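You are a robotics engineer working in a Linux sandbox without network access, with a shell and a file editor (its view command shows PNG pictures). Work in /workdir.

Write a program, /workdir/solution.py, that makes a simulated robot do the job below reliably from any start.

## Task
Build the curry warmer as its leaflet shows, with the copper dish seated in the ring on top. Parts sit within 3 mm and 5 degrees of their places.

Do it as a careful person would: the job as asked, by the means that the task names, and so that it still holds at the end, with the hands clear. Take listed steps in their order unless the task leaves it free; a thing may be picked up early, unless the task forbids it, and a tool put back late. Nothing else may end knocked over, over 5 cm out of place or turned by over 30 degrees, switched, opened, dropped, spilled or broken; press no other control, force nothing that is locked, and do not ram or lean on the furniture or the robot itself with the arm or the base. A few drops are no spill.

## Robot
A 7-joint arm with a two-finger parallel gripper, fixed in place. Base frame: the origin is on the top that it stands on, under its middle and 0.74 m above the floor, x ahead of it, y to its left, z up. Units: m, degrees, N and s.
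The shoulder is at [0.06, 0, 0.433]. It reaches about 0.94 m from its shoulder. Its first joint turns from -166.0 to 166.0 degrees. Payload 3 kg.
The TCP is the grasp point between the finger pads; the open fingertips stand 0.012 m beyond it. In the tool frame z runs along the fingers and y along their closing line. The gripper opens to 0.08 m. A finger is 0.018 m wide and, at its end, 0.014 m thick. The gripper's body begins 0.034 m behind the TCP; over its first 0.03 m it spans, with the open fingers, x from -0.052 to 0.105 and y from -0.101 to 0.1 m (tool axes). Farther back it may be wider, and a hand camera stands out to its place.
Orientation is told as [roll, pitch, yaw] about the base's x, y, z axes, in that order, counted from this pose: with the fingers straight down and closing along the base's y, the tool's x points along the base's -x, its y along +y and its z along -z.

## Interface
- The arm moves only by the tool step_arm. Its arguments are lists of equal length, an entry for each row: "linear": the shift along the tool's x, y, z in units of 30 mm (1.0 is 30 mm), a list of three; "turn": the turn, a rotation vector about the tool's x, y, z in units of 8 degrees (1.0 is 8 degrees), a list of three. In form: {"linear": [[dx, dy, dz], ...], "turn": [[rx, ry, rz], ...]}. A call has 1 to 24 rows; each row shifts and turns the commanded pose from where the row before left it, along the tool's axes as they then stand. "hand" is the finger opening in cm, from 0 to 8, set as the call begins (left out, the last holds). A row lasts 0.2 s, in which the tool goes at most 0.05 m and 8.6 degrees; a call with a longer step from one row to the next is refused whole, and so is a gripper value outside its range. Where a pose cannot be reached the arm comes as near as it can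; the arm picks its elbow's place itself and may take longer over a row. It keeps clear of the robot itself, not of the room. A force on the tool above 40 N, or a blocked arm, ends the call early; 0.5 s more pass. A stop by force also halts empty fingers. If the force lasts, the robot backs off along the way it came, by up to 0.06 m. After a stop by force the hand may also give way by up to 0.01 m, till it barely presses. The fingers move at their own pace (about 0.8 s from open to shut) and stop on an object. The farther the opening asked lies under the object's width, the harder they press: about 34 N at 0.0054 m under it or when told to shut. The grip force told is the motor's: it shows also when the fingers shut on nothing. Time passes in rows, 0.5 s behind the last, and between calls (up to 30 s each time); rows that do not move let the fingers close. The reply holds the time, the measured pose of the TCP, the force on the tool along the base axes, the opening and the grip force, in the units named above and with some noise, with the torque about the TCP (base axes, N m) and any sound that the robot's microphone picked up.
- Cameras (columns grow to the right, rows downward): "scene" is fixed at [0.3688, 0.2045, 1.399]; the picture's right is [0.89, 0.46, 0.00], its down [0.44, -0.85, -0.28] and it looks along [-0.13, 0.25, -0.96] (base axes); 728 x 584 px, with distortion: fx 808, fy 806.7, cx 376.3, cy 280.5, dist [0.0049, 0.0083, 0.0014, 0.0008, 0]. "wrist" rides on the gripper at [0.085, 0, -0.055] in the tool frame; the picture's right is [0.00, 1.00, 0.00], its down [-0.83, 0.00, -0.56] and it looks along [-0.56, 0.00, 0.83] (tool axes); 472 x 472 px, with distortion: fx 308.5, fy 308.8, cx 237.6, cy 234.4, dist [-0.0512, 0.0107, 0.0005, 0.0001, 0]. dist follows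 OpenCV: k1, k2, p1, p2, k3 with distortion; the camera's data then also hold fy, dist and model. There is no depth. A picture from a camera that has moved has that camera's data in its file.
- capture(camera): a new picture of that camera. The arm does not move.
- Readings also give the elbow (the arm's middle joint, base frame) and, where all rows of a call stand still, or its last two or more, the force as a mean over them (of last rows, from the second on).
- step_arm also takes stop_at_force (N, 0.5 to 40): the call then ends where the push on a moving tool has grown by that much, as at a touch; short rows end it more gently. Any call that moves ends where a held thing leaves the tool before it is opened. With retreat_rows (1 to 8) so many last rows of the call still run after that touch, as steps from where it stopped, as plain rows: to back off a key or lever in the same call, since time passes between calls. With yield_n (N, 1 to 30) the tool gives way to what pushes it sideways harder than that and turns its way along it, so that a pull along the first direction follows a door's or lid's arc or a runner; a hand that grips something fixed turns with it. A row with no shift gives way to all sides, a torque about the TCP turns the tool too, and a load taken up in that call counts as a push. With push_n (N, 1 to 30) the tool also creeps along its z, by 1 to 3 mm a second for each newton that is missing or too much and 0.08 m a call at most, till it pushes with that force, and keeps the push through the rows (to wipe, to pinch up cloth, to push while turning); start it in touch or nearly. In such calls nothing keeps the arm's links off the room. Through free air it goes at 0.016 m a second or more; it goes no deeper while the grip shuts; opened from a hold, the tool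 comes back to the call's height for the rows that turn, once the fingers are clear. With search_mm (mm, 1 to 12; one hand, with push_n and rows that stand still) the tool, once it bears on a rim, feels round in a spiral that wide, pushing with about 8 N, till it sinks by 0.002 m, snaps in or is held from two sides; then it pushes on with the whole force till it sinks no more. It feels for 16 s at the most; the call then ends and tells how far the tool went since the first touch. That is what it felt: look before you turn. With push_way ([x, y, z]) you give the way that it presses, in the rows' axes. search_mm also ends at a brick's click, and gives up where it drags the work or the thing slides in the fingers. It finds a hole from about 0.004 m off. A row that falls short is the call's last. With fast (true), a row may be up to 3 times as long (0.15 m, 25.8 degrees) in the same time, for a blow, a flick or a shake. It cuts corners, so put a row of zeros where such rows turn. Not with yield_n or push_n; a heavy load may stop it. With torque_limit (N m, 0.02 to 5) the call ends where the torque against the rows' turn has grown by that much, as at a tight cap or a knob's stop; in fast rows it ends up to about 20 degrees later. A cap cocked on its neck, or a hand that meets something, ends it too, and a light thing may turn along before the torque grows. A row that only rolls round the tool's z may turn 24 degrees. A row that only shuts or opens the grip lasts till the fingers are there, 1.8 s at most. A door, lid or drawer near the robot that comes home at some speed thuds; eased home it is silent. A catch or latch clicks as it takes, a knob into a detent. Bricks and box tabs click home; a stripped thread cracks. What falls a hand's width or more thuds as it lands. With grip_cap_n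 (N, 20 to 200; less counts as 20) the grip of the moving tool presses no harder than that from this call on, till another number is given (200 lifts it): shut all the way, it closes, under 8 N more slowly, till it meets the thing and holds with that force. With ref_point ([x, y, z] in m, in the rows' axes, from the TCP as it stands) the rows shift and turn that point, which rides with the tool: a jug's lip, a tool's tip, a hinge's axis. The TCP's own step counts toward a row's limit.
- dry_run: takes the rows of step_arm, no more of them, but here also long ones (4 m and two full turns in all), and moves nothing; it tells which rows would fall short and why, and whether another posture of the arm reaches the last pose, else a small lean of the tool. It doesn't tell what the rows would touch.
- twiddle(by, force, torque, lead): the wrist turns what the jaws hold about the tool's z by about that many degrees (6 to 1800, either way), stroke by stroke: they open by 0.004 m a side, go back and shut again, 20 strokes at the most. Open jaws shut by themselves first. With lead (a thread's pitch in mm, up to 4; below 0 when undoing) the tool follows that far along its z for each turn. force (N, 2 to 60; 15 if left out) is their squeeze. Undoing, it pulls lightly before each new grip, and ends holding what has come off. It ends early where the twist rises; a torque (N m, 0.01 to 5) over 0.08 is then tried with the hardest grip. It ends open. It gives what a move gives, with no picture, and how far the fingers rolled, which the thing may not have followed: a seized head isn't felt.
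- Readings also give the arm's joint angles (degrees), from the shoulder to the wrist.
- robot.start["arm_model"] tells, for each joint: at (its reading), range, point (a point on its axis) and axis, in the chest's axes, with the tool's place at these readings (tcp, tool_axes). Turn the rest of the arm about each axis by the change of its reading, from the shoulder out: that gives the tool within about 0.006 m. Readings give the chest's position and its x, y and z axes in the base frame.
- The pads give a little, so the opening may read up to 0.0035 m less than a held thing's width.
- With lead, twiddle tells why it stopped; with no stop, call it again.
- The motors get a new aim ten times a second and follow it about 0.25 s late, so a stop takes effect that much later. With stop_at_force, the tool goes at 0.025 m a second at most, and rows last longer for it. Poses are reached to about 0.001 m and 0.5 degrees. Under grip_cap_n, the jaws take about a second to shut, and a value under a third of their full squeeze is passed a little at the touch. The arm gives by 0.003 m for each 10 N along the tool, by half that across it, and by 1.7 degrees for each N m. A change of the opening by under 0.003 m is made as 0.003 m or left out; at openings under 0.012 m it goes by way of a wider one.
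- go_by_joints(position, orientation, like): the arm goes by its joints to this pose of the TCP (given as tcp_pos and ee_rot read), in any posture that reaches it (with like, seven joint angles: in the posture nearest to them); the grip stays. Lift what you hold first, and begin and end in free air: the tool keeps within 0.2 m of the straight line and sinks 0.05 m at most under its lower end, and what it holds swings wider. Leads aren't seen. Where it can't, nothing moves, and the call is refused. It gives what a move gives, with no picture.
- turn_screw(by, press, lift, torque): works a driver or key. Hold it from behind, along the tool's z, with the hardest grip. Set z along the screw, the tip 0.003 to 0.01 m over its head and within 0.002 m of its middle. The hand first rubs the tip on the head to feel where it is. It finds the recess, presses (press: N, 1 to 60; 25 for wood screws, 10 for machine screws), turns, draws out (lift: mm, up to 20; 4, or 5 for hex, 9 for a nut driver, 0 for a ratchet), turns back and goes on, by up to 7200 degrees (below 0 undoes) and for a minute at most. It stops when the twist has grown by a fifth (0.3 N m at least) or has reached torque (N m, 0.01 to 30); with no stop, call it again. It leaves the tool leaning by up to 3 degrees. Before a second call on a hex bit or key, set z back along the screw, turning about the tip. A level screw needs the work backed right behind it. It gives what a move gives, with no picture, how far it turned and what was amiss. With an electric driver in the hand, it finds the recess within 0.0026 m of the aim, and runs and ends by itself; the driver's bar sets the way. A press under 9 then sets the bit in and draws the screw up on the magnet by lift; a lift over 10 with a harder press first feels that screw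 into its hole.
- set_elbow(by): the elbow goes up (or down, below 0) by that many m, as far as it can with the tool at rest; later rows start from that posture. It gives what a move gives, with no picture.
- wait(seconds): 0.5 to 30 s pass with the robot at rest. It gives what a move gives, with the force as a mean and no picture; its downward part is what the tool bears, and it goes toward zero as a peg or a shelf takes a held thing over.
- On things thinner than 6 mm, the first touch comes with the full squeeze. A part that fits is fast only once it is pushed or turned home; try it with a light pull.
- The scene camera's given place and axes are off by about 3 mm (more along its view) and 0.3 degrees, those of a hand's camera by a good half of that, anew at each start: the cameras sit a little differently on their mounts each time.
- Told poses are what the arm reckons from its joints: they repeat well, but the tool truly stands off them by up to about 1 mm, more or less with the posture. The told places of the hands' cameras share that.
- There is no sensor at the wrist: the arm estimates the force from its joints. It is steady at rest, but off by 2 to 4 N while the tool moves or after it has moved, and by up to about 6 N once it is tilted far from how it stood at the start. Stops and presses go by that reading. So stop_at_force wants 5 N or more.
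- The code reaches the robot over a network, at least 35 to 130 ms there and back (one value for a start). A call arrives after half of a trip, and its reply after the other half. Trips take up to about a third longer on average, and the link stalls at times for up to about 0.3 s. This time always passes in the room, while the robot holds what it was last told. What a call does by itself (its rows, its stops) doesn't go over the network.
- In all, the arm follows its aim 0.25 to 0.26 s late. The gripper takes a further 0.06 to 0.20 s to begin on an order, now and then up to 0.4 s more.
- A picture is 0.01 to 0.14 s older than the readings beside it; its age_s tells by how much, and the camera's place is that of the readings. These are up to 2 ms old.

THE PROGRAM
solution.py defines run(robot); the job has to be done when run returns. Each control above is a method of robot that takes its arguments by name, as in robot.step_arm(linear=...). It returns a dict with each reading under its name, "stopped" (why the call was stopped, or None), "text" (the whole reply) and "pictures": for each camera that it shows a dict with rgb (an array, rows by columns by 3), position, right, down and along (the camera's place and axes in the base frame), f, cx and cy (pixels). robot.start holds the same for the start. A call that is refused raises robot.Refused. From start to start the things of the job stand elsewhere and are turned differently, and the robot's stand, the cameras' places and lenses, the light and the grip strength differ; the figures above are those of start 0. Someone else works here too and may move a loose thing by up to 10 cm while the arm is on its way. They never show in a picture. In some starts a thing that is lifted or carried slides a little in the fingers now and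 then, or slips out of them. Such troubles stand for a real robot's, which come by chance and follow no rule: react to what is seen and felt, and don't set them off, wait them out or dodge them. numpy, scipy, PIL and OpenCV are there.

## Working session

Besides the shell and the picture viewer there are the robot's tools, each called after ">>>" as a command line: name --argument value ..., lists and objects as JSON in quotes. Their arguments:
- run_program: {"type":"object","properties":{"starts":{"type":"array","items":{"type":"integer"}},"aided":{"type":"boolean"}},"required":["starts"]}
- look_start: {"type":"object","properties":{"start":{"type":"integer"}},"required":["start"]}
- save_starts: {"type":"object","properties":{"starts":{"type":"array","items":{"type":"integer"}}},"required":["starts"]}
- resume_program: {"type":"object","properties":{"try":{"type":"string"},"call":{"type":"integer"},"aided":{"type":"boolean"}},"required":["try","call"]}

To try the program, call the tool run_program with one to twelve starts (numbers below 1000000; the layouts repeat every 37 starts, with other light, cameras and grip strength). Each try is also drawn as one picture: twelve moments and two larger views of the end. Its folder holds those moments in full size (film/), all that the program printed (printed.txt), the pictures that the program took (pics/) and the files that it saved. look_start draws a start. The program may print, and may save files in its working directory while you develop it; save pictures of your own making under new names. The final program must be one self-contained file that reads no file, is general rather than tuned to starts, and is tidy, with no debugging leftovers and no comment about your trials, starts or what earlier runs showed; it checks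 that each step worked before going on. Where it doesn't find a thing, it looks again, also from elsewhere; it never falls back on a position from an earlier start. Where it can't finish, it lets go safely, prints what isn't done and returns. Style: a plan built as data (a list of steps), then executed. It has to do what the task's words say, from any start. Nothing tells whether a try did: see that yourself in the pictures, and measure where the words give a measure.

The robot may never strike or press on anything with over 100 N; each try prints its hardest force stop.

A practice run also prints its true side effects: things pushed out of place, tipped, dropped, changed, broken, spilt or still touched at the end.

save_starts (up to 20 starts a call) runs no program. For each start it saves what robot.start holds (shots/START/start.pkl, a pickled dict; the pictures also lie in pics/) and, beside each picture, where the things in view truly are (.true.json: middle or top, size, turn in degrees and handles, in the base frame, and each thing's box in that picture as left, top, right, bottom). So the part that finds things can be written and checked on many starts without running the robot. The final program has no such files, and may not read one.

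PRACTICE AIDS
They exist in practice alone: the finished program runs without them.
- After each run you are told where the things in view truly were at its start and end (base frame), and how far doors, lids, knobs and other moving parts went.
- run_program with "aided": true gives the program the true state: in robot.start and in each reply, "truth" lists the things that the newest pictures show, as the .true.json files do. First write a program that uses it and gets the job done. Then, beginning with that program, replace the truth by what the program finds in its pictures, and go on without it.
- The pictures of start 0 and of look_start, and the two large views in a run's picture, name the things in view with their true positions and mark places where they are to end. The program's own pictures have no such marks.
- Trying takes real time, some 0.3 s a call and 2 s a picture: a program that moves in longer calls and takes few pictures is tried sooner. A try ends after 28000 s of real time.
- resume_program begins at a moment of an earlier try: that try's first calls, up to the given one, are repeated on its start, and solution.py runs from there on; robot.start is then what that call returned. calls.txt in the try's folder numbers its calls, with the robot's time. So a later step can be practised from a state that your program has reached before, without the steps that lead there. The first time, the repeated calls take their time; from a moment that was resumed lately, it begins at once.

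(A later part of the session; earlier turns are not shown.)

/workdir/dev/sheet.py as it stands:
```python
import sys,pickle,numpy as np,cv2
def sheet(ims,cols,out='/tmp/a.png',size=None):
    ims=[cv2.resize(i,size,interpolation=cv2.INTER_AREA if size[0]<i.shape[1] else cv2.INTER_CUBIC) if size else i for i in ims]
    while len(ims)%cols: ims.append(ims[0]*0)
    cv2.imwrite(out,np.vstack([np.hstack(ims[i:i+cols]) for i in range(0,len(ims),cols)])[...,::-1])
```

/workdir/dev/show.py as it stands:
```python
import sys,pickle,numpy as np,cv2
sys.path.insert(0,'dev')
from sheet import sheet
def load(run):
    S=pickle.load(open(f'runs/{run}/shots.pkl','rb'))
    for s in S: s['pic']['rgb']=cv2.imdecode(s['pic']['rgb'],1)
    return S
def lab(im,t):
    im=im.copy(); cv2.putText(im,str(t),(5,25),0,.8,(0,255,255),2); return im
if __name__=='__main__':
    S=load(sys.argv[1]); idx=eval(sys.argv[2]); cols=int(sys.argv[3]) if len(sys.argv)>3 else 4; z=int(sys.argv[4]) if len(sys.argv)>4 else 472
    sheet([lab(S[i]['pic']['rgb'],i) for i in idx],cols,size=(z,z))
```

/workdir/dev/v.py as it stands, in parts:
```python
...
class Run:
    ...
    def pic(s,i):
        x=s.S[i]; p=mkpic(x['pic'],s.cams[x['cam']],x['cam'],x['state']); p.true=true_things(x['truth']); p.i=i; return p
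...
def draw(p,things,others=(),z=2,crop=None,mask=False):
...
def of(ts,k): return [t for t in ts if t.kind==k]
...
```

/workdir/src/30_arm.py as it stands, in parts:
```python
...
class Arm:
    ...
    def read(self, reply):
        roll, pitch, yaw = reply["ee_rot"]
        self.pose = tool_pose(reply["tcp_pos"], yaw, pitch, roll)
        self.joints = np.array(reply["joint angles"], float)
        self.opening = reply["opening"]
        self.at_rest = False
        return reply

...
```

```bash
cd /workdir && grep -v '^  #' runs/011_start0/log.txt | cut -c1-200
```

```text
   likely leaflet [([0.005, 0.68, 0.0], 0, 0.84)]
   likely base [([0.15, 0.62, 0.0], 0, 0.99)]
   likely ring [([-0.02, 0.52, 0.014], 0, 0.91)]
   likely dish [([0.43, 0.6, 0.0], 0, 0.84)]
   likely tealight [([0.09, 0.32, 0.0], 0, 0.92)]
   likely tealight [([0.23, 0.525, 0.0], 0, 0.87)]
   likely base [([0.15, 0.62, 0.0], 0, 1.0)]
   merit base edge 0.84 colour 1.00 [0.1478 0.6192 0.    ] 0
   merit ring edge 0.77 colour 0.90 [-0.0118  0.518   0.0126] 0
   merit dish edge 0.87 colour 0.84 [ 4.353e-01  5.976e-01 -5.000e-04] 0
   merit tealight edge 0.91 colour 1.00 [0.0911 0.3184 0.    ] 0
   merit tealight edge 0.90 colour 1.00 [2.322e-01 5.188e-01 3.000e-04] 0
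   likely holder [([0.255, 0.295, 0.0], 0, 0.76)]
SURVEY robot at [0. 0. 0.] yaw -0.0 tilt 0.0
SURVEY leaflet at [0.005 0.68  0.   ] yaw 44.0 tilt 0.0 ERR [ 2.  10.4 -0.5] trueyaw 44.0 tilt 0
SURVEY base at [0.1478 0.6192 0.    ] yaw 40.2 tilt 0.0 ERR [-1.2  1.2  0. ] trueyaw -140.0 tilt 0
SURVEY ring at [-0.0118  0.518   0.0126] yaw -45.7 tilt 0.0 ERR [ 0.2  0.  -1.4] trueyaw 44.0 tilt 0
SURVEY dish at [ 4.353e-01  5.976e-01 -5.000e-04] yaw -46.0 tilt 0.0 ERR [-0.7  0.6 -0. ] trueyaw -46.0 tilt 0
SURVEY tealight at [0.0911 0.3184 0.    ] yaw -0.0 tilt 0.0 ERR [ 0.1 -0.6  0.5] trueyaw 134.0 tilt 0
SURVEY tealight at [2.322e-01 5.188e-01 3.000e-04] yaw 0.0 tilt 0.0 ERR [-0.8 -0.2  0.8] trueyaw -69.0 tilt 0
SURVEY rest at [-0.0122  0.5177  0.    ] yaw 44.3 tilt 0.0 ERR [-0.2 -0.3  0. ] trueyaw 44.0 tilt 0
SURVEY holder at [0.255 0.295 0.   ] yaw 16.0 tilt 0.0 ERR [2. 3. 0.] trueyaw 17.0 tilt 0
SURVEY post at [0.1916 0.2768 0.047 ] yaw 16.0 tilt 0.0 ERR [1.6 3.8 0. ] trueyaw 17.0 tilt 0
SURVEY post at [0.2339 0.2889 0.047 ] yaw 16.0 tilt 0.0 ERR [1.9 2.9 0. ] trueyaw 17.0 tilt 0
SURVEY post at [0.2761 0.3011 0.047 ] yaw 16.0 tilt 0.0 ERR [2.1 2.1 0. ] trueyaw 17.0 tilt 0
SURVEY post at [0.3184 0.3132 0.047 ] yaw 16.0 tilt 0.0 ERR [2.4 1.2 0. ] trueyaw 17.0 tilt 0
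MOUNT [ 0.4266 -1.8634  0.2793]
STEP tealight 1
   likely tealight [([0.232, 0.519, 0.0], 0, 1.0), ([0.222, 0.534, 0.011], 35, 0.57), ([0.242, 0.524, 0.021], 0, 0.52)]
   merit tealight edge 0.92 colour 1.00 [ 0.2317  0.52   -0.0006] 0
   merit tealight edge 0.92 colour 1.00 [ 0.2317  0.52   -0.0006] 0
   merit tealight edge 0.43 colour 0.71 [0.2248 0.5316 0.011 ] 30
   merit tealight edge 0.46 colour 0.53 [0.2417 0.5318 0.0195] 11
RECOGNISE True tealight at [ 0.2317  0.52   -0.0006] yaw 0.0 tilt 0.0 ERR [-1.3  1.  -0.1] trueyaw -69.0 tilt 0
CONFIRM True 0.91 tealight at [ 0.2315  0.5189 -0.0007] yaw 0.0 tilt 0.0 ERR [-1.5 -0.1 -0.2] trueyaw -69.0 tilt 0
GRIP 0.89 [ 0.9  0.4 18.3] tealight at [0.1254 0.6019 0.0426] yaw 0.4 tilt 0.4 ERR [-1.6 -0.1  0.1] trueyaw -68.0 tilt 0
CONFIRM True 0.85 base at [1.481e-01 6.196e-01 2.000e-04] yaw 39.8 tilt 0.0 ERR [-0.9  1.6  0.2] trueyaw -140.0 tilt 0
GRIP 0.89 [ 1.3  0.4 18.5] tealight at [0.1268 0.6007 0.0302] yaw 0.4 tilt 0.3 ERR [-2.2 -1.2 -0.3] trueyaw -68.0 tilt 0
CONFIRM True 0.85 base at [1.479e-01 6.195e-01 5.000e-04] yaw 39.6 tilt 0.0 ERR [-1.1  1.5  0.5] trueyaw -140.0 tilt 0
GRIP 0.90 [ 1.4  0.7 18.5] tealight at [0.1272 0.602  0.03  ] yaw -0.4 tilt 0.2 ERR [-1.9 -0.  -0.5] trueyaw -68.0 tilt 0
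CONFIRM True 0.85 base at [1.479e-01 6.195e-01 5.000e-04] yaw 39.6 tilt 0.0 ERR [-1.1  1.5  0.5] trueyaw -140.0 tilt 0
SETIN [-1.5 -1.   1.6]
   likely tealight [([0.127, 0.601, 0.007], 0, 1.0), ([0.132, 0.601, 0.03], 0, 0.66), ([0.127, 0.621, 0.011], 35, 0.59)]
   merit tealight edge 0.94 colour 1.00 [0.1272 0.6024 0.0123] 0
   merit tealight edge 0.94 colour 1.00 [0.1272 0.6024 0.0123] 0
   merit tealight edge 0.94 colour 1.00 [0.1272 0.6024 0.0123] 0
   merit tealight edge 0.77 colour 0.91 [0.1247 0.6078 0.008 ] 19
RECOGNISE True tealight at [0.1272 0.6024 0.0123] yaw 0.1 tilt 0.0 ERR [-1.8  0.4 -0.2] trueyaw -68.0 tilt 0
CONFIRM True 0.86 base at [1.480e-01 6.193e-01 3.000e-04] yaw 40.0 tilt 0.0 ERR [-1.   1.3  0.3] trueyaw -140.0 tilt 0
SEATED True [ 0.2  0.5 -1.1]
STEP tealight 2
   likely tealight [([0.086, 0.318, 0.0], 0, 0.99), ([0.101, 0.308, 0.011], 35, 0.65), ([0.096, 0.333, 0.011], 35, 0.59)]
   merit tealight edge 0.91 colour 0.98 [ 0.0899  0.3195 -0.0016] 0
   merit tealight edge 0.91 colour 0.98 [ 0.0899  0.3195 -0.0016] 0
   merit tealight edge 0.91 colour 0.98 [ 0.0914  0.3185 -0.001 ] 6
   merit tealight edge 0.67 colour 0.80 [ 0.0887  0.329  -0.0004] 38
RECOGNISE True tealight at [ 0.0899  0.3195 -0.0016] yaw -0.0 tilt 0.0 ERR [-1.1  0.5 -1.1] trueyaw 134.0 tilt 0
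CONFIRM True 0.91 tealight at [ 0.0901  0.3193 -0.0017] yaw -0.0 tilt 0.0 ERR [-0.9  0.3 -1.2] trueyaw 134.0 tilt 0
GRIP 0.90 [ 1.5  0.6 21.6] tealight at [0.1696 0.6367 0.0518] yaw -60.0 tilt 0.3 ERR [-1.4  1.7 -1.7] trueyaw 74.0 tilt 0
CONFIRM True 0.83 base at [0.1471 0.6187 0.0007] yaw 40.0 tilt 0.0 ERR [-1.9  0.7  0.7] trueyaw -140.0 tilt 0
GRIP 0.90 [ 1.2  0.8 21.9] tealight at [0.1688 0.6369 0.0308] yaw -60.0 tilt 0.5 ERR [-1.3  1.8 -1.7] trueyaw 74.0 tilt 0
CONFIRM True 0.85 base at [0.1471 0.6186 0.0008] yaw 40.1 tilt 0.0 ERR [-1.9  0.6  0.8] trueyaw -140.0 tilt 0
SETIN [0.8 0.1 1.3]
   likely tealight [([0.168, 0.642, 0.007], 0, 1.0), ([0.163, 0.627, 0.021], 0, 0.84), ([0.168, 0.662, 0.011], 35, 0.45)]
   merit tealight edge 0.94 colour 1.00 [0.1673 0.6357 0.0141] 0
   merit tealight edge 0.93 colour 1.00 [0.1676 0.6357 0.014 ] 0
   merit tealight edge 0.93 colour 1.00 [0.1673 0.6356 0.0142] 0
   merit tealight edge 0.54 colour 0.88 [0.1685 0.6501 0.0165] 36
RECOGNISE True tealight at [0.1673 0.6357 0.0141] yaw -60.0 tilt 0.0 ERR [-2.7  0.7  1.6] trueyaw 74.0 tilt 0
CONFIRM True 0.84 base at [1.478e-01 6.198e-01 4.000e-04] yaw 40.3 tilt 0.0 ERR [-1.2  1.8  0.4] trueyaw -140.0 tilt 0
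SEATED True [-1.8 -0.5  0.7]
STEP post 1
   likely post [([0.313, 0.313, 0.047], 0, 0.87), ([0.298, 0.323, 0.034], 70, 0.62), ([0.293, 0.328, 0.007], 90, 0.57)]
   merit post edge 0.77 colour 0.84 [0.3149 0.3133 0.0462] 0
   merit post edge 0.77 colour 0.85 [0.3149 0.3133 0.0462] 0
   merit post edge 0.35 colour 0.56 [0.2998 0.3244 0.031 ] 79
   merit post edge 0.33 colour 0.59 [0.2937 0.331  0.0092] 88
RECOGNISE True post at [0.3149 0.3133 0.0462] yaw -176.6 tilt 0.0 ERR [-1.1  1.3 -0.8] trueyaw 17.0 tilt 0
CONFIRM True 0.79 post at [0.3153 0.3138 0.0462] yaw -176.6 tilt 0.0 ERR [-0.7  1.8 -0.8] trueyaw 17.0 tilt 0
TROUBLE the part has left the fingers
STEP post 1
   likely post [([0.247, 0.447, 0.036], 0, 0.86), ([0.257, 0.457, 0.017], 70, 0.53), ([0.232, 0.452, 0.017], 70, 0.47)]
   merit post edge 0.15 colour 0.00 [0.2282 0.4731 0.0785] 0
   merit post edge 0.75 colour 0.79 [0.2466 0.4502 0.0357] 0
   merit post edge 0.35 colour 0.53 [0.2568 0.4589 0.0125] 67
   merit post edge 0.23 colour 0.45 [0.2297 0.4517 0.0173] 67
RECOGNISE True post at [0.2466 0.4502 0.0357] yaw -153.2 tilt 0.0 ERR [-1.4  1.2 -1.3] trueyaw 33.0 tilt 0
CONFIRM True 0.76 post at [0.246  0.4505 0.0357] yaw -153.2 tilt 0.0 ERR [-2.   1.5 -1.3] trueyaw 33.0 tilt 0
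GRIP 0.74 [-1.1  0.4 14.9] post at [0.142  0.5556 0.0788] yaw -129.7 tilt 0.5 ERR [-2.   0.6 -0.2] trueyaw 57.0 tilt 0
CONFIRM True 0.85 base at [1.477e-01 6.195e-01 3.000e-04] yaw 40.3 tilt 0.0 ERR [-1.3  1.5  0.3] trueyaw -140.0 tilt 0
GRIP 0.74 [-0.9  0.9 15.1] post at [0.1423 0.5559 0.066 ] yaw -129.7 tilt 0.4 ERR [-1.7  0.9 -1. ] trueyaw 57.0 tilt 0
CONFIRM True 0.87 base at [1.474e-01 6.193e-01 1.000e-04] yaw 40.3 tilt 0.0 ERR [-1.6  1.3  0.1] trueyaw -140.0 tilt 0
SETIN [-0.5  0.   1.2]
   likely post [([0.142, 0.555, 0.047], 0, 0.87), ([0.132, 0.56, 0.026], 90, 0.47), ([0.162, 0.575, 0.007], 90, 0.47)]
   merit post edge 0.80 colour 0.89 [0.1417 0.5552 0.0465] 0
   merit post edge 0.79 colour 0.88 [0.1417 0.5552 0.0465] 0
   merit post edge 0.31 colour 0.35 [0.1344 0.5619 0.0244] 79
   merit post edge 0.00 colour 0.47 [0.1618 0.5752 0.007 ] 90
RECOGNISE True post at [0.1417 0.5552 0.0465] yaw -168.9 tilt 0.0 ERR [-2.3  1.2 -0.5] trueyaw 58.0 tilt 0
CONFIRM True 0.82 base at [1.477e-01 6.193e-01 1.000e-04] yaw 40.3 tilt 0.0 ERR [-1.3  1.3  0.1] trueyaw -140.0 tilt 0
SEATED True [-0.7  0.3 -0.6]
STEP post 2
   likely post [([0.271, 0.301, 0.047], 0, 0.87), ([0.271, 0.311, 0.026], 90, 0.53), ([0.316, 0.301, 0.028], 50, 0.47)]
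   merit post edge 0.75 colour 0.82 [0.2727 0.3006 0.0459] 0
   merit post edge 0.76 colour 0.84 [0.2726 0.3006 0.0459] 0
   merit post edge 0.35 colour 0.42 [0.2708 0.313  0.0234] 88
   merit post edge 0.42 colour 0.32 [0.3184 0.3021 0.0235] 47
RECOGNISE True post at [0.2726 0.3006 0.0459] yaw 104.2 tilt 0.0 ERR [-1.4  1.6 -1.1] trueyaw 18.0 tilt 0
CONFIRM True 0.71 post at [0.2726 0.3    0.0459] yaw 104.2 tilt 0.0 ERR [-1.4  1.  -1.1] trueyaw 18.0 tilt 0
GRIP 0.71 [-0.1  0.  15.1] post at [0.0849 0.6244 0.089 ] yaw 90.3 tilt 0.2 ERR [-2.1  0.4 -1. ] trueyaw 5.0 tilt 0
CONFIRM True 0.87 base at [1.483e-01 6.195e-01 3.000e-04] yaw 40.2 tilt 0.0 ERR [-0.7  1.5  0.3] trueyaw -140.0 tilt 0
GRIP 0.70 [ 0.1 -0.  15.1] post at [0.0845 0.6246 0.0666] yaw 90.3 tilt 0.2 ERR [-1.5  0.6 -0.4] trueyaw 5.0 tilt 0
CONFIRM True 0.88 base at [1.481e-01 6.194e-01 5.000e-04] yaw 40.3 tilt 0.0 ERR [-0.9  1.4  0.5] trueyaw -140.0 tilt 0
SETIN [-1.   0.3  1.5]
   likely post [([0.088, 0.624, 0.047], 0, 0.89), ([0.068, 0.629, 0.028], 50, 0.51), ([0.083, 0.604, 0.026], 90, 0.46)]
   merit post edge 0.77 colour 0.88 [0.0837 0.6242 0.0466] 0
   merit post edge 0.76 colour 0.88 [0.0837 0.6242 0.0466] 0
   merit post edge 0.34 colour 0.34 [0.0641 0.6261 0.0216] 51
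   merit post edge 0.44 colour 0.43 [0.0819 0.6025 0.0222] 81
RECOGNISE True post at [0.0837 0.6242 0.0466] yaw -78.7 tilt 0.0 ERR [-1.3  0.2 -0.4] trueyaw 5.0 tilt 0
CONFIRM True 0.83 base at [1.480e-01 6.196e-01 3.000e-04] yaw 39.9 tilt 0.0 ERR [-1.   1.6  0.3] trueyaw -140.0 tilt 0
SEATED True [-1.1 -0.5 -0.7]
STEP post 3
   likely post [([0.234, 0.284, 0.047], 0, 0.84), ([0.224, 0.279, 0.028], 50, 0.53), ([0.224, 0.299, 0.034], 70, 0.45)]
   merit post edge 0.70 colour 0.86 [0.231  0.2868 0.0461] 0
   merit post edge 0.71 colour 0.84 [0.231  0.2868 0.046 ] 0
   merit post edge 0.29 colour 0.42 [0.2228 0.2782 0.0314] 49
   merit post edge 0.38 colour 0.42 [0.2184 0.2978 0.0317] 74
RECOGNISE True post at [0.231  0.2868 0.046 ] yaw -136.1 tilt 0.0 ERR [-1.   0.8 -1. ] trueyaw 18.0 tilt 0
CONFIRM True 0.72 post at [0.2309 0.2867 0.0461] yaw -136.1 tilt 0.0 ERR [-1.1  0.7 -0.9] trueyaw 18.0 tilt 0
GRIP 0.75 [-0.3 -0.  14.6] post at [0.2108 0.614  0.0791] yaw -159.8 tilt 0.5 ERR [-1.2  1.   0.1] trueyaw -4.0 tilt 0
CONFIRM True 0.77 base at [1.474e-01 6.192e-01 1.000e-04] yaw 39.9 tilt 0.0 ERR [-1.6  1.2  0.1] trueyaw -140.0 tilt 0
GRIP 0.74 [-0.5 -0.2 14.7] post at [0.2124 0.6142 0.0668] yaw -160.3 tilt 0.4 ERR [-1.6  1.2 -0.2] trueyaw -5.0 tilt 1
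CONFIRM True 0.74 base at [1.472e-01 6.191e-01 1.000e-04] yaw 39.9 tilt 0.0 ERR [-1.8  1.1  0.1] trueyaw -140.0 tilt 0
SETIN [ 0.4 -0.   1.3]
   likely post [([0.216, 0.609, 0.047], 0, 0.91), ([0.211, 0.594, 0.034], 70, 0.5), ([0.191, 0.624, 0.034], 70, 0.47)]
   merit post edge 0.76 colour 0.85 [0.2116 0.6136 0.0467] 0
   merit post edge 0.46 colour 0.49 [0.2185 0.6124 0.0484] 3
   merit post edge 0.43 colour 0.47 [0.2098 0.5938 0.0268] 76
   merit post edge 0.58 colour 0.41 [0.1903 0.6193 0.0303] 82
RECOGNISE True post at [0.2116 0.6136 0.0467] yaw -113.9 tilt 0.0 ERR [-1.4  0.6 -0.3] trueyaw -4.0 tilt 0
CONFIRM True 0.86 base at [ 0.1477  0.6193 -0.    ] yaw 39.8 tilt 0.0 ERR [-1.3  1.3 -0. ] trueyaw -140.0 tilt 0
SEATED True [ 0.2  0.  -0.3]
STEP post 4
   likely post [([0.192, 0.272, 0.036], 0, 0.86), ([0.187, 0.282, 0.017], 70, 0.54), ([0.182, 0.262, 0.017], 70, 0.52)]
   merit post edge 0.70 colour 0.80 [0.1889 0.2738 0.0456] 0
   merit post edge 0.53 colour 0.69 [0.1888 0.2735 0.0367] 0
   merit post edge 0.30 colour 0.51 [0.189  0.2809 0.014 ] 65
   merit post edge 0.28 colour 0.36 [0.1802 0.2621 0.0096] 73
RECOGNISE True post at [0.1889 0.2738 0.0456] yaw 179.3 tilt 0.0 ERR [-1.1  0.8 -1.4] trueyaw 17.0 tilt 0
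CONFIRM True 0.77 post at [0.1884 0.2743 0.0456] yaw 179.3 tilt 0.0 ERR [-1.6  1.3 -1.4] trueyaw 17.0 tilt 0
GRIP 0.80 [-0.2  0.  14.2] post at [0.1542 0.6826 0.0918] yaw -110.4 tilt 0.5 ERR [-1.8  0.6 -0.2] trueyaw 91.0 tilt 0
CONFIRM True 0.85 base at [0.1486 0.619  0.    ] yaw 39.8 tilt 0.0 ERR [-0.4  1.   0. ] trueyaw -140.0 tilt 0
GRIP 0.78 [-0.3  0.1 14. ] post at [0.1532 0.6834 0.0663] yaw -110.0 tilt 0.2 ERR [-1.8  0.4 -0.7] trueyaw 92.0 tilt 1
CONFIRM True 0.86 base at [ 0.1484  0.6189 -0.    ] yaw 39.9 tilt 0.0 ERR [-0.6  0.9 -0. ] trueyaw -140.0 tilt 0
SETIN [-0.2  0.3  1.4]
   likely post [([0.154, 0.688, 0.047], 0, 0.91), ([0.134, 0.688, 0.017], 70, 0.49), ([0.164, 0.698, 0.026], 90, 0.49)]
   merit post edge 0.80 colour 0.60 [0.1534 0.6829 0.0462] 0
   merit post edge 0.80 colour 0.60 [0.1534 0.6829 0.0462] 0
   merit post edge 0.44 colour 0.47 [0.1337 0.6887 0.0154] 60
   merit post edge 0.38 colour 0.40 [0.1704 0.6992 0.0193] 82
RECOGNISE True post at [0.1534 0.6829 0.0462] yaw -129.6 tilt 0.0 ERR [-1.6  0.9 -0.8] trueyaw 92.0 tilt 0
CONFIRM True 0.81 base at [1.480e-01 6.188e-01 5.000e-04] yaw 39.8 tilt 0.0 ERR [-1.   0.8  0.5] trueyaw -140.0 tilt 0
SEATED True [-0.1  0.5 -1.2]
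STEP top ring
   likely ring [([-0.017, 0.513, 0.013], 10, 1.0), ([-0.001, 0.505, 0.04], 32, 0.28), ([-0.033, 0.505, 0.04], 32, 0.27)]
   merit ring edge 0.84 colour 1.00 [-0.0131  0.5182  0.0133] 0
   merit ring edge 0.84 colour 1.00 [-0.0131  0.5182  0.0133] 0
   merit ring edge 0.31 colour 0.27 [-0.003   0.5076  0.0398] 34
   merit ring edge 0.31 colour 0.25 [-0.0347  0.5044  0.038 ] 35
RECOGNISE True ring at [-0.0131  0.5182  0.0133] yaw -45.5 tilt 0.0 ERR [-1.1  0.2 -0.7] trueyaw 44.0 tilt 0
CONFIRM True 0.79 ring at [-0.0137  0.5189  0.0134] yaw -45.5 tilt 0.0 ERR [-1.7  0.9 -0.6] trueyaw 44.0 tilt 0
GRIP 0.76 [65.4  0.2  1.6] ring at [0.1467 0.6194 0.1075] yaw -50.3 tilt 0.0 ERR [-2.3  1.4 -0.5] trueyaw 40.0 tilt 0
CONFIRM True 0.71 base at [1.477e-01 6.192e-01 2.000e-04] yaw 39.8 tilt 0.0 ERR [-1.3  1.2  0.2] trueyaw -140.0 tilt 0
GRIP 0.76 [65.4  0.6  1.6] ring at [0.1476 0.6193 0.0961] yaw -50.3 tilt 0.0 ERR [-2.4  1.3 -0.9] trueyaw 40.0 tilt 0
CONFIRM True 0.80 base at [1.473e-01 6.193e-01 1.000e-04] yaw 39.9 tilt 0.0 ERR [-1.7  1.3  0.1] trueyaw -140.0 tilt 0
SETIN [ 0.2 -0.6 -0.1]
   likely ring [([0.151, 0.614, 0.076], 0, 0.93), ([0.159, 0.638, 0.04], 32, 0.84), ([0.111, 0.606, 0.026], 20, 0.55)]
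   merit ring edge 0.79 colour 0.85 [0.1482 0.6189 0.0752] 0
   merit ring edge 0.79 colour 0.85 [0.1482 0.6189 0.0752] 0
   merit ring edge 0.40 colour 0.67 [0.1522 0.6299 0.0469] 28
   merit ring edge 0.32 colour 0.35 [0.1098 0.6091 0.0235] 29
RECOGNISE True ring at [0.1482 0.6189 0.0752] yaw -50.1 tilt 0.0 ERR [-1.8  0.9 -0.8] trueyaw 40.0 tilt 0
CONFIRM True 0.84 base at [ 1.482e-01  6.192e-01 -1.000e-04] yaw 39.8 tilt 0.0 ERR [-0.8  1.2 -0.1] trueyaw -140.0 tilt 0
SEATED True [-0.2 -0.2 -0.8]
STEP copper dish
   likely dish [([0.43, 0.603, 0.0], 0, 0.78), ([0.44, 0.563, 0.022], 25, 0.48), ([0.47, 0.623, 0.022], 25, 0.4)]
   merit dish edge 0.83 colour 0.74 [ 0.4362  0.5976 -0.0007] 0
   merit dish edge 0.83 colour 0.74 [ 0.4362  0.5976 -0.0007] 0
   merit dish edge 0.36 colour 0.43 [0.442  0.5642 0.0158] 26
   merit dish edge 0.41 colour 0.42 [0.4648 0.6159 0.0108] 22
RECOGNISE True dish at [ 0.4362  0.5976 -0.0007] yaw -46.0 tilt 0.0 ERR [ 0.2  0.6 -0.2] trueyaw -46.0 tilt 0
CONFIRM True 0.70 dish at [ 4.355e-01  5.980e-01 -4.000e-04] yaw -46.0 tilt 0.0 ERR [-0.5  1.   0.1] trueyaw -46.0 tilt 0
GRIP 0.80 [  0.9 -71.1  43.9] dish at [0.1496 0.6183 0.1068] yaw 39.8 tilt 0.5 ERR [-1.2 -0.7 -1.7] trueyaw 39.0 tilt 0
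CONFIRM True 0.86 base at [ 1.474e-01  6.196e-01 -1.000e-04] yaw 39.8 tilt 0.0 ERR [-1.6  1.6 -0.1] trueyaw -140.0 tilt 0
GRIP 0.80 [  0.7 -70.9  43.7] dish at [0.1489 0.6184 0.0964] yaw 39.7 tilt 0.3 ERR [-0.3 -0.7 -2.1] trueyaw 39.0 tilt 1
CONFIRM True 0.86 base at [ 1.475e-01  6.193e-01 -1.000e-04] yaw 39.8 tilt 0.0 ERR [-1.5  1.3 -0.1] trueyaw -140.0 tilt 0
SETIN [ 0.5 -0.3  0.2]
   likely dish [([0.153, 0.624, 0.098], 25, 0.5), ([0.163, 0.584, 0.087], 12, 0.41), ([0.173, 0.654, 0.022], 25, 0.3)]
   merit dish edge 0.79 colour 0.27 [0.1476 0.6202 0.0766] 0
   merit dish edge 0.35 colour 0.31 [0.1583 0.6187 0.0992] 24
   merit dish edge 0.36 colour 0.23 [0.1605 0.5853 0.097 ] 12
   merit dish edge 0.39 colour 0.19 [0.1756 0.6567 0.0319] 29
RECOGNISE False dish at [0.148  0.6194 0.0781] yaw 39.7 tilt 0.2 ERR [-0.9  0.4  0.6] trueyaw 39.0 tilt 0
TROUBLE the part does not sit in its place
STEP copper dish
   likely dish [([0.153, 0.624, 0.098], 25, 0.65), ([0.153, 0.584, 0.087], 12, 0.52), ([0.113, 0.614, 0.087], 12, 0.38)]
   merit dish edge 0.82 colour 0.34 [0.148  0.6201 0.077 ] 0
   merit dish edge 0.79 colour 0.35 [0.1476 0.6199 0.0772] 3
   merit dish edge 0.35 colour 0.43 [0.1505 0.5863 0.0904] 9
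   merit dish edge 0.33 colour 0.24 [0.1187 0.6192 0.0893] 17
RECOGNISE True dish at [0.1476 0.6199 0.0772] yaw -143.8 tilt 3.1 ERR [-2.1 -0.6 -0.3] trueyaw 39.0 tilt 0
CONFIRM True 0.86 base at [ 1.481e-01  6.196e-01 -1.000e-04] yaw 39.8 tilt 0.0 ERR [-0.9  1.6 -0.1] trueyaw -140.0 tilt 0
SEATED False [-0.1  0.5 -0.7]
CONFIRM True 0.60 dish at [0.1472 0.6198 0.0775] yaw -143.8 tilt 3.1 ERR [-2.5 -0.7 -0.1] trueyaw 39.0 tilt 0
GRIP 0.79 [ -0.2 -70.5  45.2] dish at [0.1451 0.6187 0.1099] yaw -141.1 tilt 2.3 ERR [-1.2  1.8 -0.6] trueyaw 39.0 tilt 2
CONFIRM True 0.81 base at [ 0.1484  0.619  -0.    ] yaw 39.8 tilt 0.0 ERR [-0.6  1.  -0. ] trueyaw -140.0 tilt 0
GRIP 0.79 [  0.7 -69.9  44.1] dish at [0.148 0.621 0.096] yaw -140.1 tilt 0.6 ERR [-0.8  2.8 -0.5] trueyaw 40.0 tilt 1
CONFIRM True 0.82 base at [0.1486 0.6191 0.    ] yaw 39.8 tilt 0.0 ERR [-0.4  1.1  0. ] trueyaw -140.0 tilt 0
SETIN [-0.   0.6 -0.2]
   likely dish [([0.153, 0.615, 0.087], 12, 0.82), ([0.123, 0.585, 0.076], 0, 0.42), ([0.133, 0.655, 0.087], 12, 0.38)]
   merit dish edge 0.77 colour 0.66 [0.1488 0.6175 0.0767] 0
   merit dish edge 0.60 colour 0.65 [0.1531 0.6141 0.0796] 7
   merit dish edge 0.26 colour 0.38 [0.1235 0.5903 0.0732] 0
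   merit dish edge 0.33 colour 0.33 [0.143  0.655  0.0964] 15
RECOGNISE True dish at [0.1488 0.6175 0.0767] yaw -140.1 tilt 0.0 ERR [-0.2  1.5 -0.8] trueyaw 40.0 tilt 0
CONFIRM True 0.87 base at [0.1486 0.6194 0.    ] yaw 39.8 tilt 0.0 ERR [-0.4  1.4  0. ] trueyaw -140.0 tilt 0
SEATED True [-1.1 -1.6 -1.3]
real time 456.6535 cpu 30.9927
```

View /workdir/runs/011_start0/film.png

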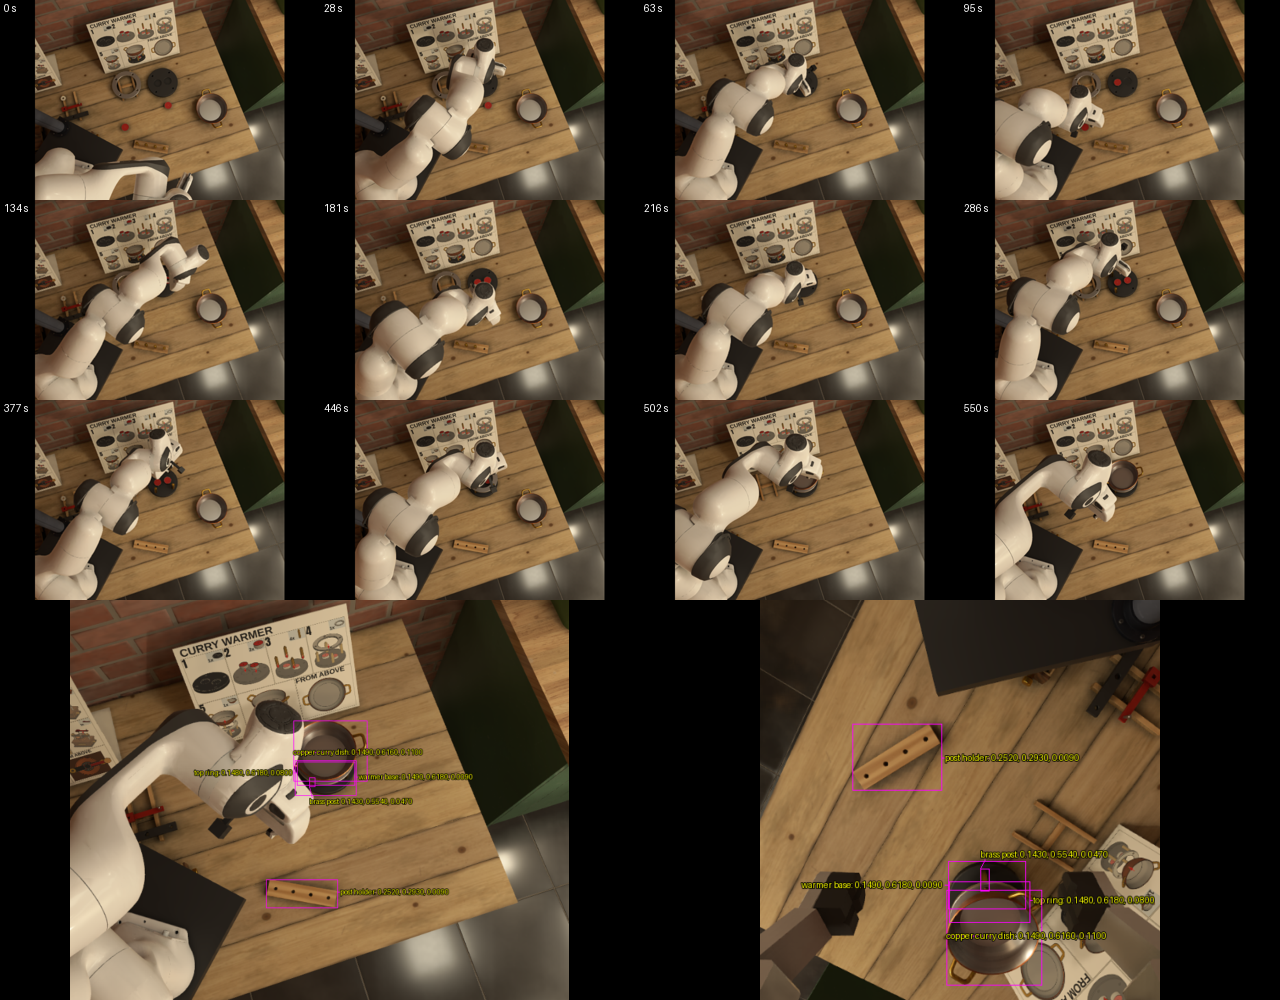

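```bash
cd /workdir && cat > dev/tr.sh <<'E'
# usage: tr.sh RUN N : N non-call lines before each TROUBLE
grep -v '^  #[0-9]* \(dry\|go_by\|wait\)' runs/$1/log.txt | grep -v '  likely' | sed 's/ trueyaw.*//; s/\[[-0-9, ]*\] [0-9.]* / /' | cut -c1-${3:-170} | grep -B${2:-6} TROUBLE
E
for r in 1 4 5; do echo == $r; sh dev/tr.sh 011_start$r 7; done
```

```text
== 1
   merit tealight edge 0.91 colour 1.00 [ 7.060e-02  5.611e-01 -2.000e-04] 4
   merit tealight edge 0.61 colour 0.86 [ 7.620e-02  5.698e-01 -5.000e-04] 26
RECOGNISE True tealight at [ 0.0694  0.5623 -0.0013] yaw -0.0 tilt 0.0 ERR [-0.6  1.3 -0.8]
  #29 step_arm 1 {'hand': 5.2} [0.0845, 0.5563, 0.1203] [0.3, 0.1, 160.1] F [-1.4, -1.4, 1.1] 0.0521 0.1   
  #34 step_arm 3  [0.0695, 0.5627, 0.0622] [0.2, 0.1, -90.0] F [-1.0, -1.4, 1.4] 0.0521 0.0   
  #36 PIC 13 wrist pick_up
CONFIRM False 0.11 tealight at [ 0.0694  0.5623 -0.0013] yaw -0.0 tilt 0.0 ERR [-0.6  1.3 -0.8]
TROUBLE the part is no longer where it was seen
== 4
   merit post edge 0.37 colour 0.41 [0.2552 0.4828 0.0523] 0
   merit post edge 0.53 colour 0.75 [0.2445 0.4606 0.0249] 79
   merit post edge 0.68 colour 0.73 [0.2473 0.4662 0.0248] 89
   merit post edge 0.66 colour 0.74 [0.2473 0.4664 0.0246] 89
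RECOGNISE True post at [0.2473 0.4662 0.0248] yaw 63.5 tilt 88.7 ERR [-0.7  0.2 -0.2]
CONFIRM True 0.87 base at [ 2.005e-01  5.135e-01 -4.000e-04] yaw 13.9 tilt 0.0 ERR [-1.5  0.5 -0.4]
SEATED False [-11.2 -11.9 -21.8]
TROUBLE the part does not sit in its place
--
  #343 PIC 65 wrist 
  #348 PIC 66 wrist close_ups
   merit post edge 0.70 colour 0.27 [0.2334 0.5672 0.047 ] 0
   merit post edge 0.59 colour 0.40 [0.2344 0.5709 0.0441] 6
   merit post edge 0.44 colour 0.23 [0.2418 0.6036 0.027 ] 51
   merit post edge 0.37 colour 0.22 [0.2341 0.5693 0.017 ] 69
RECOGNISE False post at [0.2333 0.5674 0.0487] yaw 123.6 tilt 0.1 ERR [-1.7  0.4  1.7]
TROUBLE the part does not sit in its place
--
   merit dish edge 0.78 colour 0.81 [0.1996 0.5136 0.077 ] 0
   merit dish edge 0.78 colour 0.82 [0.1997 0.5137 0.0772] 0
   merit dish edge 0.29 colour 0.50 [0.16   0.5184 0.0726] 6
   merit dish edge 0.27 colour 0.26 [0.2121 0.4868 0.0842] 6
RECOGNISE True dish at [0.1996 0.5136 0.077 ] yaw 18.6 tilt 0.0 ERR [-0.4  0.6 -0.5]
CONFIRM True 0.87 base at [2.011e-01 5.129e-01 3.000e-04] yaw 13.6 tilt 0.0 ERR [-0.9 -0.1  0.3]
SEATED False [-1.3  1.  -1.3]
TROUBLE the part does not sit in its place
== 5
   merit dish edge 0.36 colour 0.56 [0.3245 0.7651 0.0263] 34
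   merit dish edge 0.40 colour 0.54 [0.2809 0.7563 0.0198] 19
RECOGNISE True dish at [ 0.3073  0.7445 -0.    ] yaw -42.0 tilt 0.0 ERR [0.3 0.5 0.5]
  #343 step_arm 1 {'hand': 2.6} [0.2502, 0.7669, 0.1836] [0.0, 0.1, -19.8] F [1.9, -0.5, -1.8] 0.0254 0.0   
  #348 step_arm 2  [0.2595, 0.6922, 0.0871] [-14.1, -0.3, 138.0] F [-0.2, -0.3, -1.8] 0.0254 0.0   
  #350 PIC 70 wrist pick_up
CONFIRM False 0.18 dish at [ 0.3073  0.7445 -0.    ] yaw -42.0 tilt 0.0 ERR [-49.7  54.5   0.5]
TROUBLE the part is no longer where it was seen
--
   merit dish edge 0.79 colour 0.61 [0.408  0.4557 0.0771] 0
   merit dish edge 0.78 colour 0.60 [0.408  0.4557 0.0771] 0
   merit dish edge 0.38 colour 0.35 [0.4254 0.4775 0.0995] 29
   merit dish edge 0.42 colour 0.35 [0.4008 0.4284 0.0988] 20
RECOGNISE True dish at [0.408  0.4557 0.0771] yaw -48.4 tilt 0.0 ERR [ 1.   0.7 -0.4]
CONFIRM True 0.79 base at [ 4.063e-01  4.561e-01 -1.000e-04] yaw -42.7 tilt 0.0 ERR [ 1.3  1.1 -0.1]
SEATED False [ 1.6  0.9 -0.8]
TROUBLE the part does not sit in its place
```

```bash
cd /workdir && sed -n '/STEP post 2/,/TROUBLE/p' runs/011_start4/log.txt | grep -v 'merit\|likely' | head -40 | cut -c1-230; grep -A12 'TROUBLE' runs/011_start1/log.txt | grep 'RECOG\|PIC'; grep -m3 RECOG runs/011_start1/log.txt
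```

```text
STEP post 2
  #152 PIC 34 scene keep_track
  #153 go_by_joints   [0.1109, 0.3287, 0.1324] [-0.3, -0.1, -159.8] F [0.4, -0.1, -2.4] 0.0801 0.1 [79, 13, 1, 166, -2, 1, -118] 195.8  
  #155 PIC 35 wrist locate/close_ups
  #156 go_by_joints   [0.0956, 0.3345, 0.1324] [-0.1, 0.0, -60.0] F [0.8, 0.0, 0.5] 0.0801 0.0 [53, 16, 19, 161, -50, 6, -179] 199.6  
  #158 PIC 36 wrist locate/close_ups
RECOGNISE True post at [0.0976 0.3238 0.0466] yaw 153.6 tilt 0.0 ERR [-1.4  0.8 -0.4] trueyaw 42.0 tilt 0
  #159 step_arm 1 {'hand': 2.8000000000000003} [0.0957, 0.3345, 0.1323] [-0.1, 0.0, -60.0] F [0.6, -0.1, 0.5] 0.0277 0.1 [53, 16, 18, 161, -50, 6, -179] 202.6  
  #161 go_by_joints   [0.0977, 0.3239, 0.1201] [0.3, 0.0, -116.7] F [-0.6, 1.4, -2.6] 0.0277 0.1 [84, 16, -1, 166, 0, -2, -160] 206.8  
  #163 dry every row is in reach
  #164 step_arm 1  [0.0977, 0.3241, 0.1059] [-0.4, -0.1, -116.5] F [0.1, 0.7, -1.8] 0.0277 0.1 [82, 20, 1, 164, 0, -4, -160] 208.8  
  #166 PIC 37 wrist pick_up
CONFIRM True 0.70 post at [0.0975 0.3238 0.0465] yaw 153.6 tilt 0.0 ERR [-1.5  0.8 -0.5] trueyaw 42.0 tilt 0
  #167 step_arm 1  [0.0973, 0.3234, 0.097] [-0.1, 0.3, -116.0] F [0.3, -0.7, -1.8] 0.0277 0.1 [84, 22, 0, 164, 0, -6, -160] 211.0  
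  #169 step_arm 9 {'stop_at_force': 10} [0.0975, 0.3243, 0.0618] [0.2, 0.0, -116.9] F [-0.7, 0.6, -1.4] 0.0277 0.0 [84, 31, -1, 160, -1, -11, -159] 214.6  
  #170 wait   [0.0975, 0.3241, 0.0619] [0.2, 0.0, -116.9] F [-0.6, 0.7, -1.5] 0.0277 0.1 [84, 31, -1, 160, -1, -11, -159] 215.7  
  #171 step_arm 1 {'hand': 0} [0.0975, 0.3241, 0.0617] [0.2, 0.0, -116.9] F [-0.6, 0.6, -1.5] 0.0139 22.3 [84, 31, -1, 160, -1, -11, -159] 216.7  
  #173 step_arm 4  [0.0978, 0.3245, 0.076] [0.2, 0.0, -116.9] F [0.1, 1.3, -3.2] 0.0139 22.5 [84, 28, -1, 162, -1, -9, -159] 219.3  
  #174 dry every row is in reach
  #176 step_arm 22  [0.2558, 0.4807, 0.0931] [0.1, -0.1, -116.0] F [1.3, 1.5, -3.6] 0.0128 21.9 [67, 34, 1, 130, -2, 16, -174] 225.8  
  #178 PIC 38 wrist set_in/bring
GRIP 0.38 [ 0.2 -0.2 15.2] post at [0.2559 0.4805 0.0776] yaw 154.5 tilt 0.1 ERR [ 4.9  7.5 23.6] trueyaw 48.0 tilt 14
CONFIRM True 0.84 base at [ 2.009e-01  5.134e-01 -2.000e-04] yaw 14.1 tilt 0.0 ERR [-1.1  0.4 -0.2] trueyaw 14.0 tilt 0
  #179 step_arm 2  [0.2573, 0.484, 0.088] [0.4, 0.3, -116.5] F [3.2, 3.9, 8.2] 0.013 21.8 [67, 36, 0, 129, -2, 15, -174] 228.2  
  #181 PIC 39 wrist set_in
GRIP 0.35 [ 0.2 -0.2 15.2] post at [0.2573 0.4838 0.0728] yaw 154.0 tilt 0.4 ERR [ 4.3  7.8 19.8] trueyaw 48.0 tilt 19
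CONFIRM True 0.85 base at [ 2.008e-01  5.134e-01 -3.000e-04] yaw 13.9 tilt 0.0 ERR [-1.2  0.4 -0.3] trueyaw 14.0 tilt 0
  #182 step_arm 4 {'stop_at_force': 12} [0.2545, 0.4771, 0.0679] [0.2, -0.6, -116.4] F [1.6, -0.2, -0.6] 0.0132 22.2 [66, 38, 1, 128, -3, 14, -174] 231.1  
  #183 wait   [0.2544, 0.477, 0.0679] [0.2, -0.6, -116.4] F [1.6, -0.3, -0.8] 0.013 22.4 [66, 38, 1, 128, -3, 14, -174] 232.3  
  #184 step_arm 5 {'stop_at_force': 12} [0.2558, 0.4808, 0.064] [0.1, -0.1, -116.4] F [1.1, -0.7, 0.9] 0.0132 22.4 [66, 39, 1, 128, -3, 13, -173] 234.0  
  #185 wait   [0.2559, 0.4811, 0.0636] [0.1, -0.1, -116.4] F [1.1, -0.7, 1.1] 0.013 21.7 [66, 39, 1, 128, -3, 13, -173] 235.1  
SETIN [0.4 0.4 1.7]
  #186 step_arm 1 {'hand': 2.8000000000000003} [0.2558, 0.4809, 0.0624] [0.1, 0.2, -116.4] F [0.7, -1.2, -0.9] 0.0279 0.1 [66, 39, 1, 128, -3, 13, -173] 236.1  
  #188 step_arm 4  [0.2549, 0.4808, 0.1191] [0.1, 0.3, -116.4] F [1.2, 0.0, -2.3] 0.0279 0.0 [67, 30, 1, 131, -2, 18, -174] 238.7  
  #189 step_arm 1 {'hand': 8.0} [0.2553, 0.4808, 0.1192] [0.1, 0.2, -116.4] F [1.2, 0.0, -2.2] 0.0801 0.0 [67, 30, 1, 131, -2, 18, -174] 240.2  
  #191 PIC 40 wrist 
  #192 go_by_joints   [0.2641, 0.4739, 0.1338] [-0.2, -0.1, 140.1] F [-0.1, 0.2, -0.6] 0.0801 0.1 [65, 28, 2, 132, -2, 20, -72] 244.9  
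  #194 PIC 41 wrist close_ups
RECOGNISE True post at [0.2473 0.4662 0.0248] yaw 63.5 tilt 88.7 ERR [-0.7  0.2 -0.2] trueyaw -25.0 tilt 90
CONFIRM True 0.87 base at [ 2.005e-01  5.135e-01 -4.000e-04] yaw 13.9 tilt 0.0 ERR [-1.5  0.5 -0.4] trueyaw 14.0 tilt 0
  #42 PIC 14 scene keep_track
  #45 PIC 15 wrist locate/close_ups
  #48 PIC 16 wrist locate/close_ups
RECOGNISE True tealight at [ 0.0694  0.5623 -0.0013] yaw -0.0 tilt 0.0 ERR [-0.6  1.3 -0.8] trueyaw 145.0 tilt 0
RECOGNISE False tealight at [ 0.0694  0.5623 -0.0013] yaw -0.0 tilt 0.0 ERR [-1.6 70.3 -0.8] trueyaw 142.0 tilt 0
RECOGNISE True tealight at [ 0.0707  0.4929 -0.001 ] yaw -0.1 tilt 0.0 ERR [-0.3  0.9 -0.5] trueyaw 142.0 tilt 0
```

```bash
cd /workdir && grep -B5 -A4 'TROUBLE the part has left' runs/011_start0/log.txt | cut -c1-330; python dev/show.py 011_start4 "[37,38,39,40,41,65,66]" 4 400
```

```text
  #138 wait   [0.315, 0.3136, 0.0621] [0.2, -0.2, 25.9] F [0.5, -0.4, 0.8] 0.0284 0.0 [51, 33, 0, 148, 1, -1, 24] 167.0  
  #139 step_arm 1 {'hand': 0} [0.315, 0.3135, 0.062] [0.2, -0.2, 25.9] F [0.6, -0.6, 0.9] 0.0139 34.1 [51, 33, 0, 148, 1, -1, 24] 168.2  
  #141 step_arm 4  [0.3153, 0.3137, 0.0758] [0.2, -0.2, 25.9] F [1.1, -1.3, -2.1] 0.0139 33.7 [51, 30, 0, 150, 1, 0, 24] 170.6  
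  #142 dry every row is in reach
  #144 step_arm 24  [0.2318, 0.4718, 0.0941] [0.3, 0.1, 61.2] F [-1.1, -1.6, 0.8] 0.0 23.3 [63, 33, 5, 133, -10, 14, 16] 175.8 stopped in row 19: the held thing left the tool; the commanded pose is now the measured on 
TROUBLE the part has left the fingers
  #145 step_arm 1 {'hand': 1.4000000000000001} [0.2319, 0.4719, 0.094] [0.3, 0.1, 61.2] F [-0.5, -1.7, 1.2] 0.0139 0.1 [63, 33, 5, 133, -10, 14, 16] 176.8  
  #147 step_arm 4  [0.2313, 0.4715, 0.1393] [0.3, 0.0, 61.2] F [0.1, -2.3, 1.6] 0.0139 0.1 [62, 26, 7, 135, -8, 19, 15] 179.2  
  #148 step_arm 1 {'hand': 8.0} [0.2313, 0.4716, 0.1391] [0.3, 0.1, 61.2] F [0.0, -2.2, 1.6] 0.0799 0.1 [62, 26, 7, 135, -8, 19, 15] 180.6  
STEP post 1
```

View /tmp/a.png

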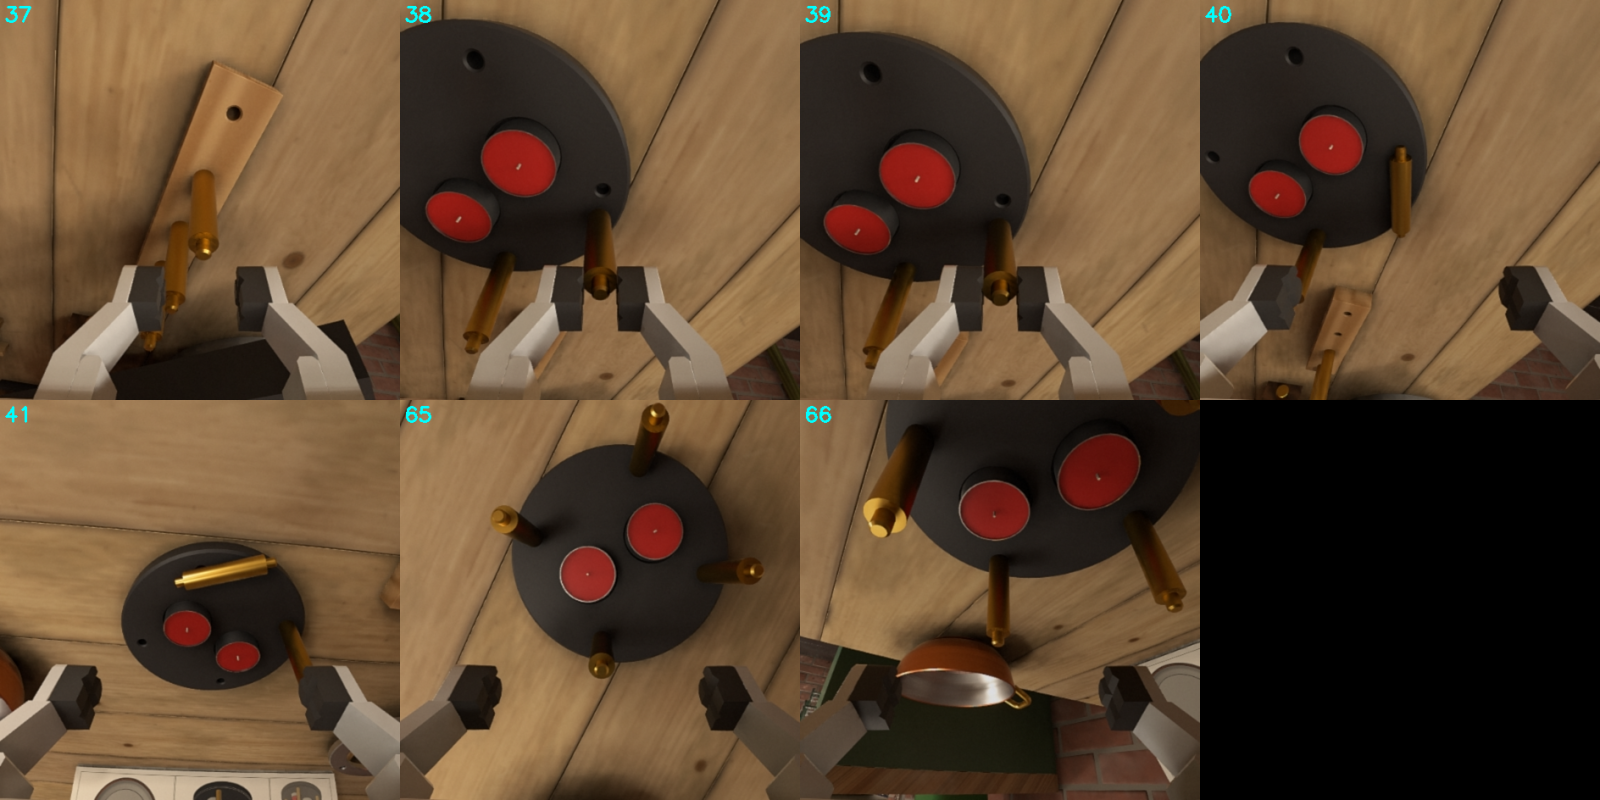

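```bash
cd /workdir && for r in 0 1 4 5; do sed -n '/STEP copper/,$p' runs/011_start$r/log.txt | grep PIC | awk '{printf "%s:%s:%s ", $3,substr($4,1,1),$5}'; echo; done
cat > /tmp/t.py <<'E'
exec(open('dev/v.py').read())
R=Run('011_start1'); ims=[]
for i in range(len(R)-11,len(R)-2):
    if R.S[i]['cam']!='wrist': continue
    p=R.pic(i); d=of(p.true,'dish')
    if d: ims.append(lab(draw(p,d,[],z=2),i))
sheet(ims[-6:],3,size=(560,560))
E
python /tmp/t.py
```

```text
71:s:keep_track 72:w:locate/close_ups 73:w:locate/close_ups 74:w:pick_up 75:w:set_in/bring 76:w:set_in 77:w: 78:w:close_ups 79:s:keep_track 80:w:locate/close_ups 81:w:locate/close_ups 82:w:pick_up 83:w:set_in/bring 84:w:set_in 85:w: 86:w:close_ups 87:w: 88:s: 
74:s:keep_track 75:w:locate/close_ups 76:w:locate/close_ups 77:w:pick_up 78:w:set_in/bring 79:w:set_in 80:w: 81:w:close_ups 82:w: 83:s: 
78:s:keep_track 79:w:locate/close_ups 80:w:locate/close_ups 81:w:pick_up 82:w:set_in/bring 83:w:set_in 84:w: 85:w:close_ups 86:s:keep_track 87:w:locate/close_ups 88:w:locate/close_ups 89:w:pick_up 90:w:set_in/bring 91:w:set_in 92:w: 93:w:close_ups 94:w: 95:s: 
67:s:keep_track 68:w:locate/close_ups 69:w:locate/close_ups 70:w:pick_up 71:s:keep_track 72:w:locate/close_ups 73:w:locate/close_ups 74:w:pick_up 75:w:set_in/bring 76:w:set_in 77:w: 78:w:close_ups 79:s:keep_track 80:w:locate/close_ups 81:w:locate/close_ups 82:w:pick_up 83:w:set_in/bring 84:w:set_in 85:w: 86:w:close_ups 87:w: 88:s: 
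```

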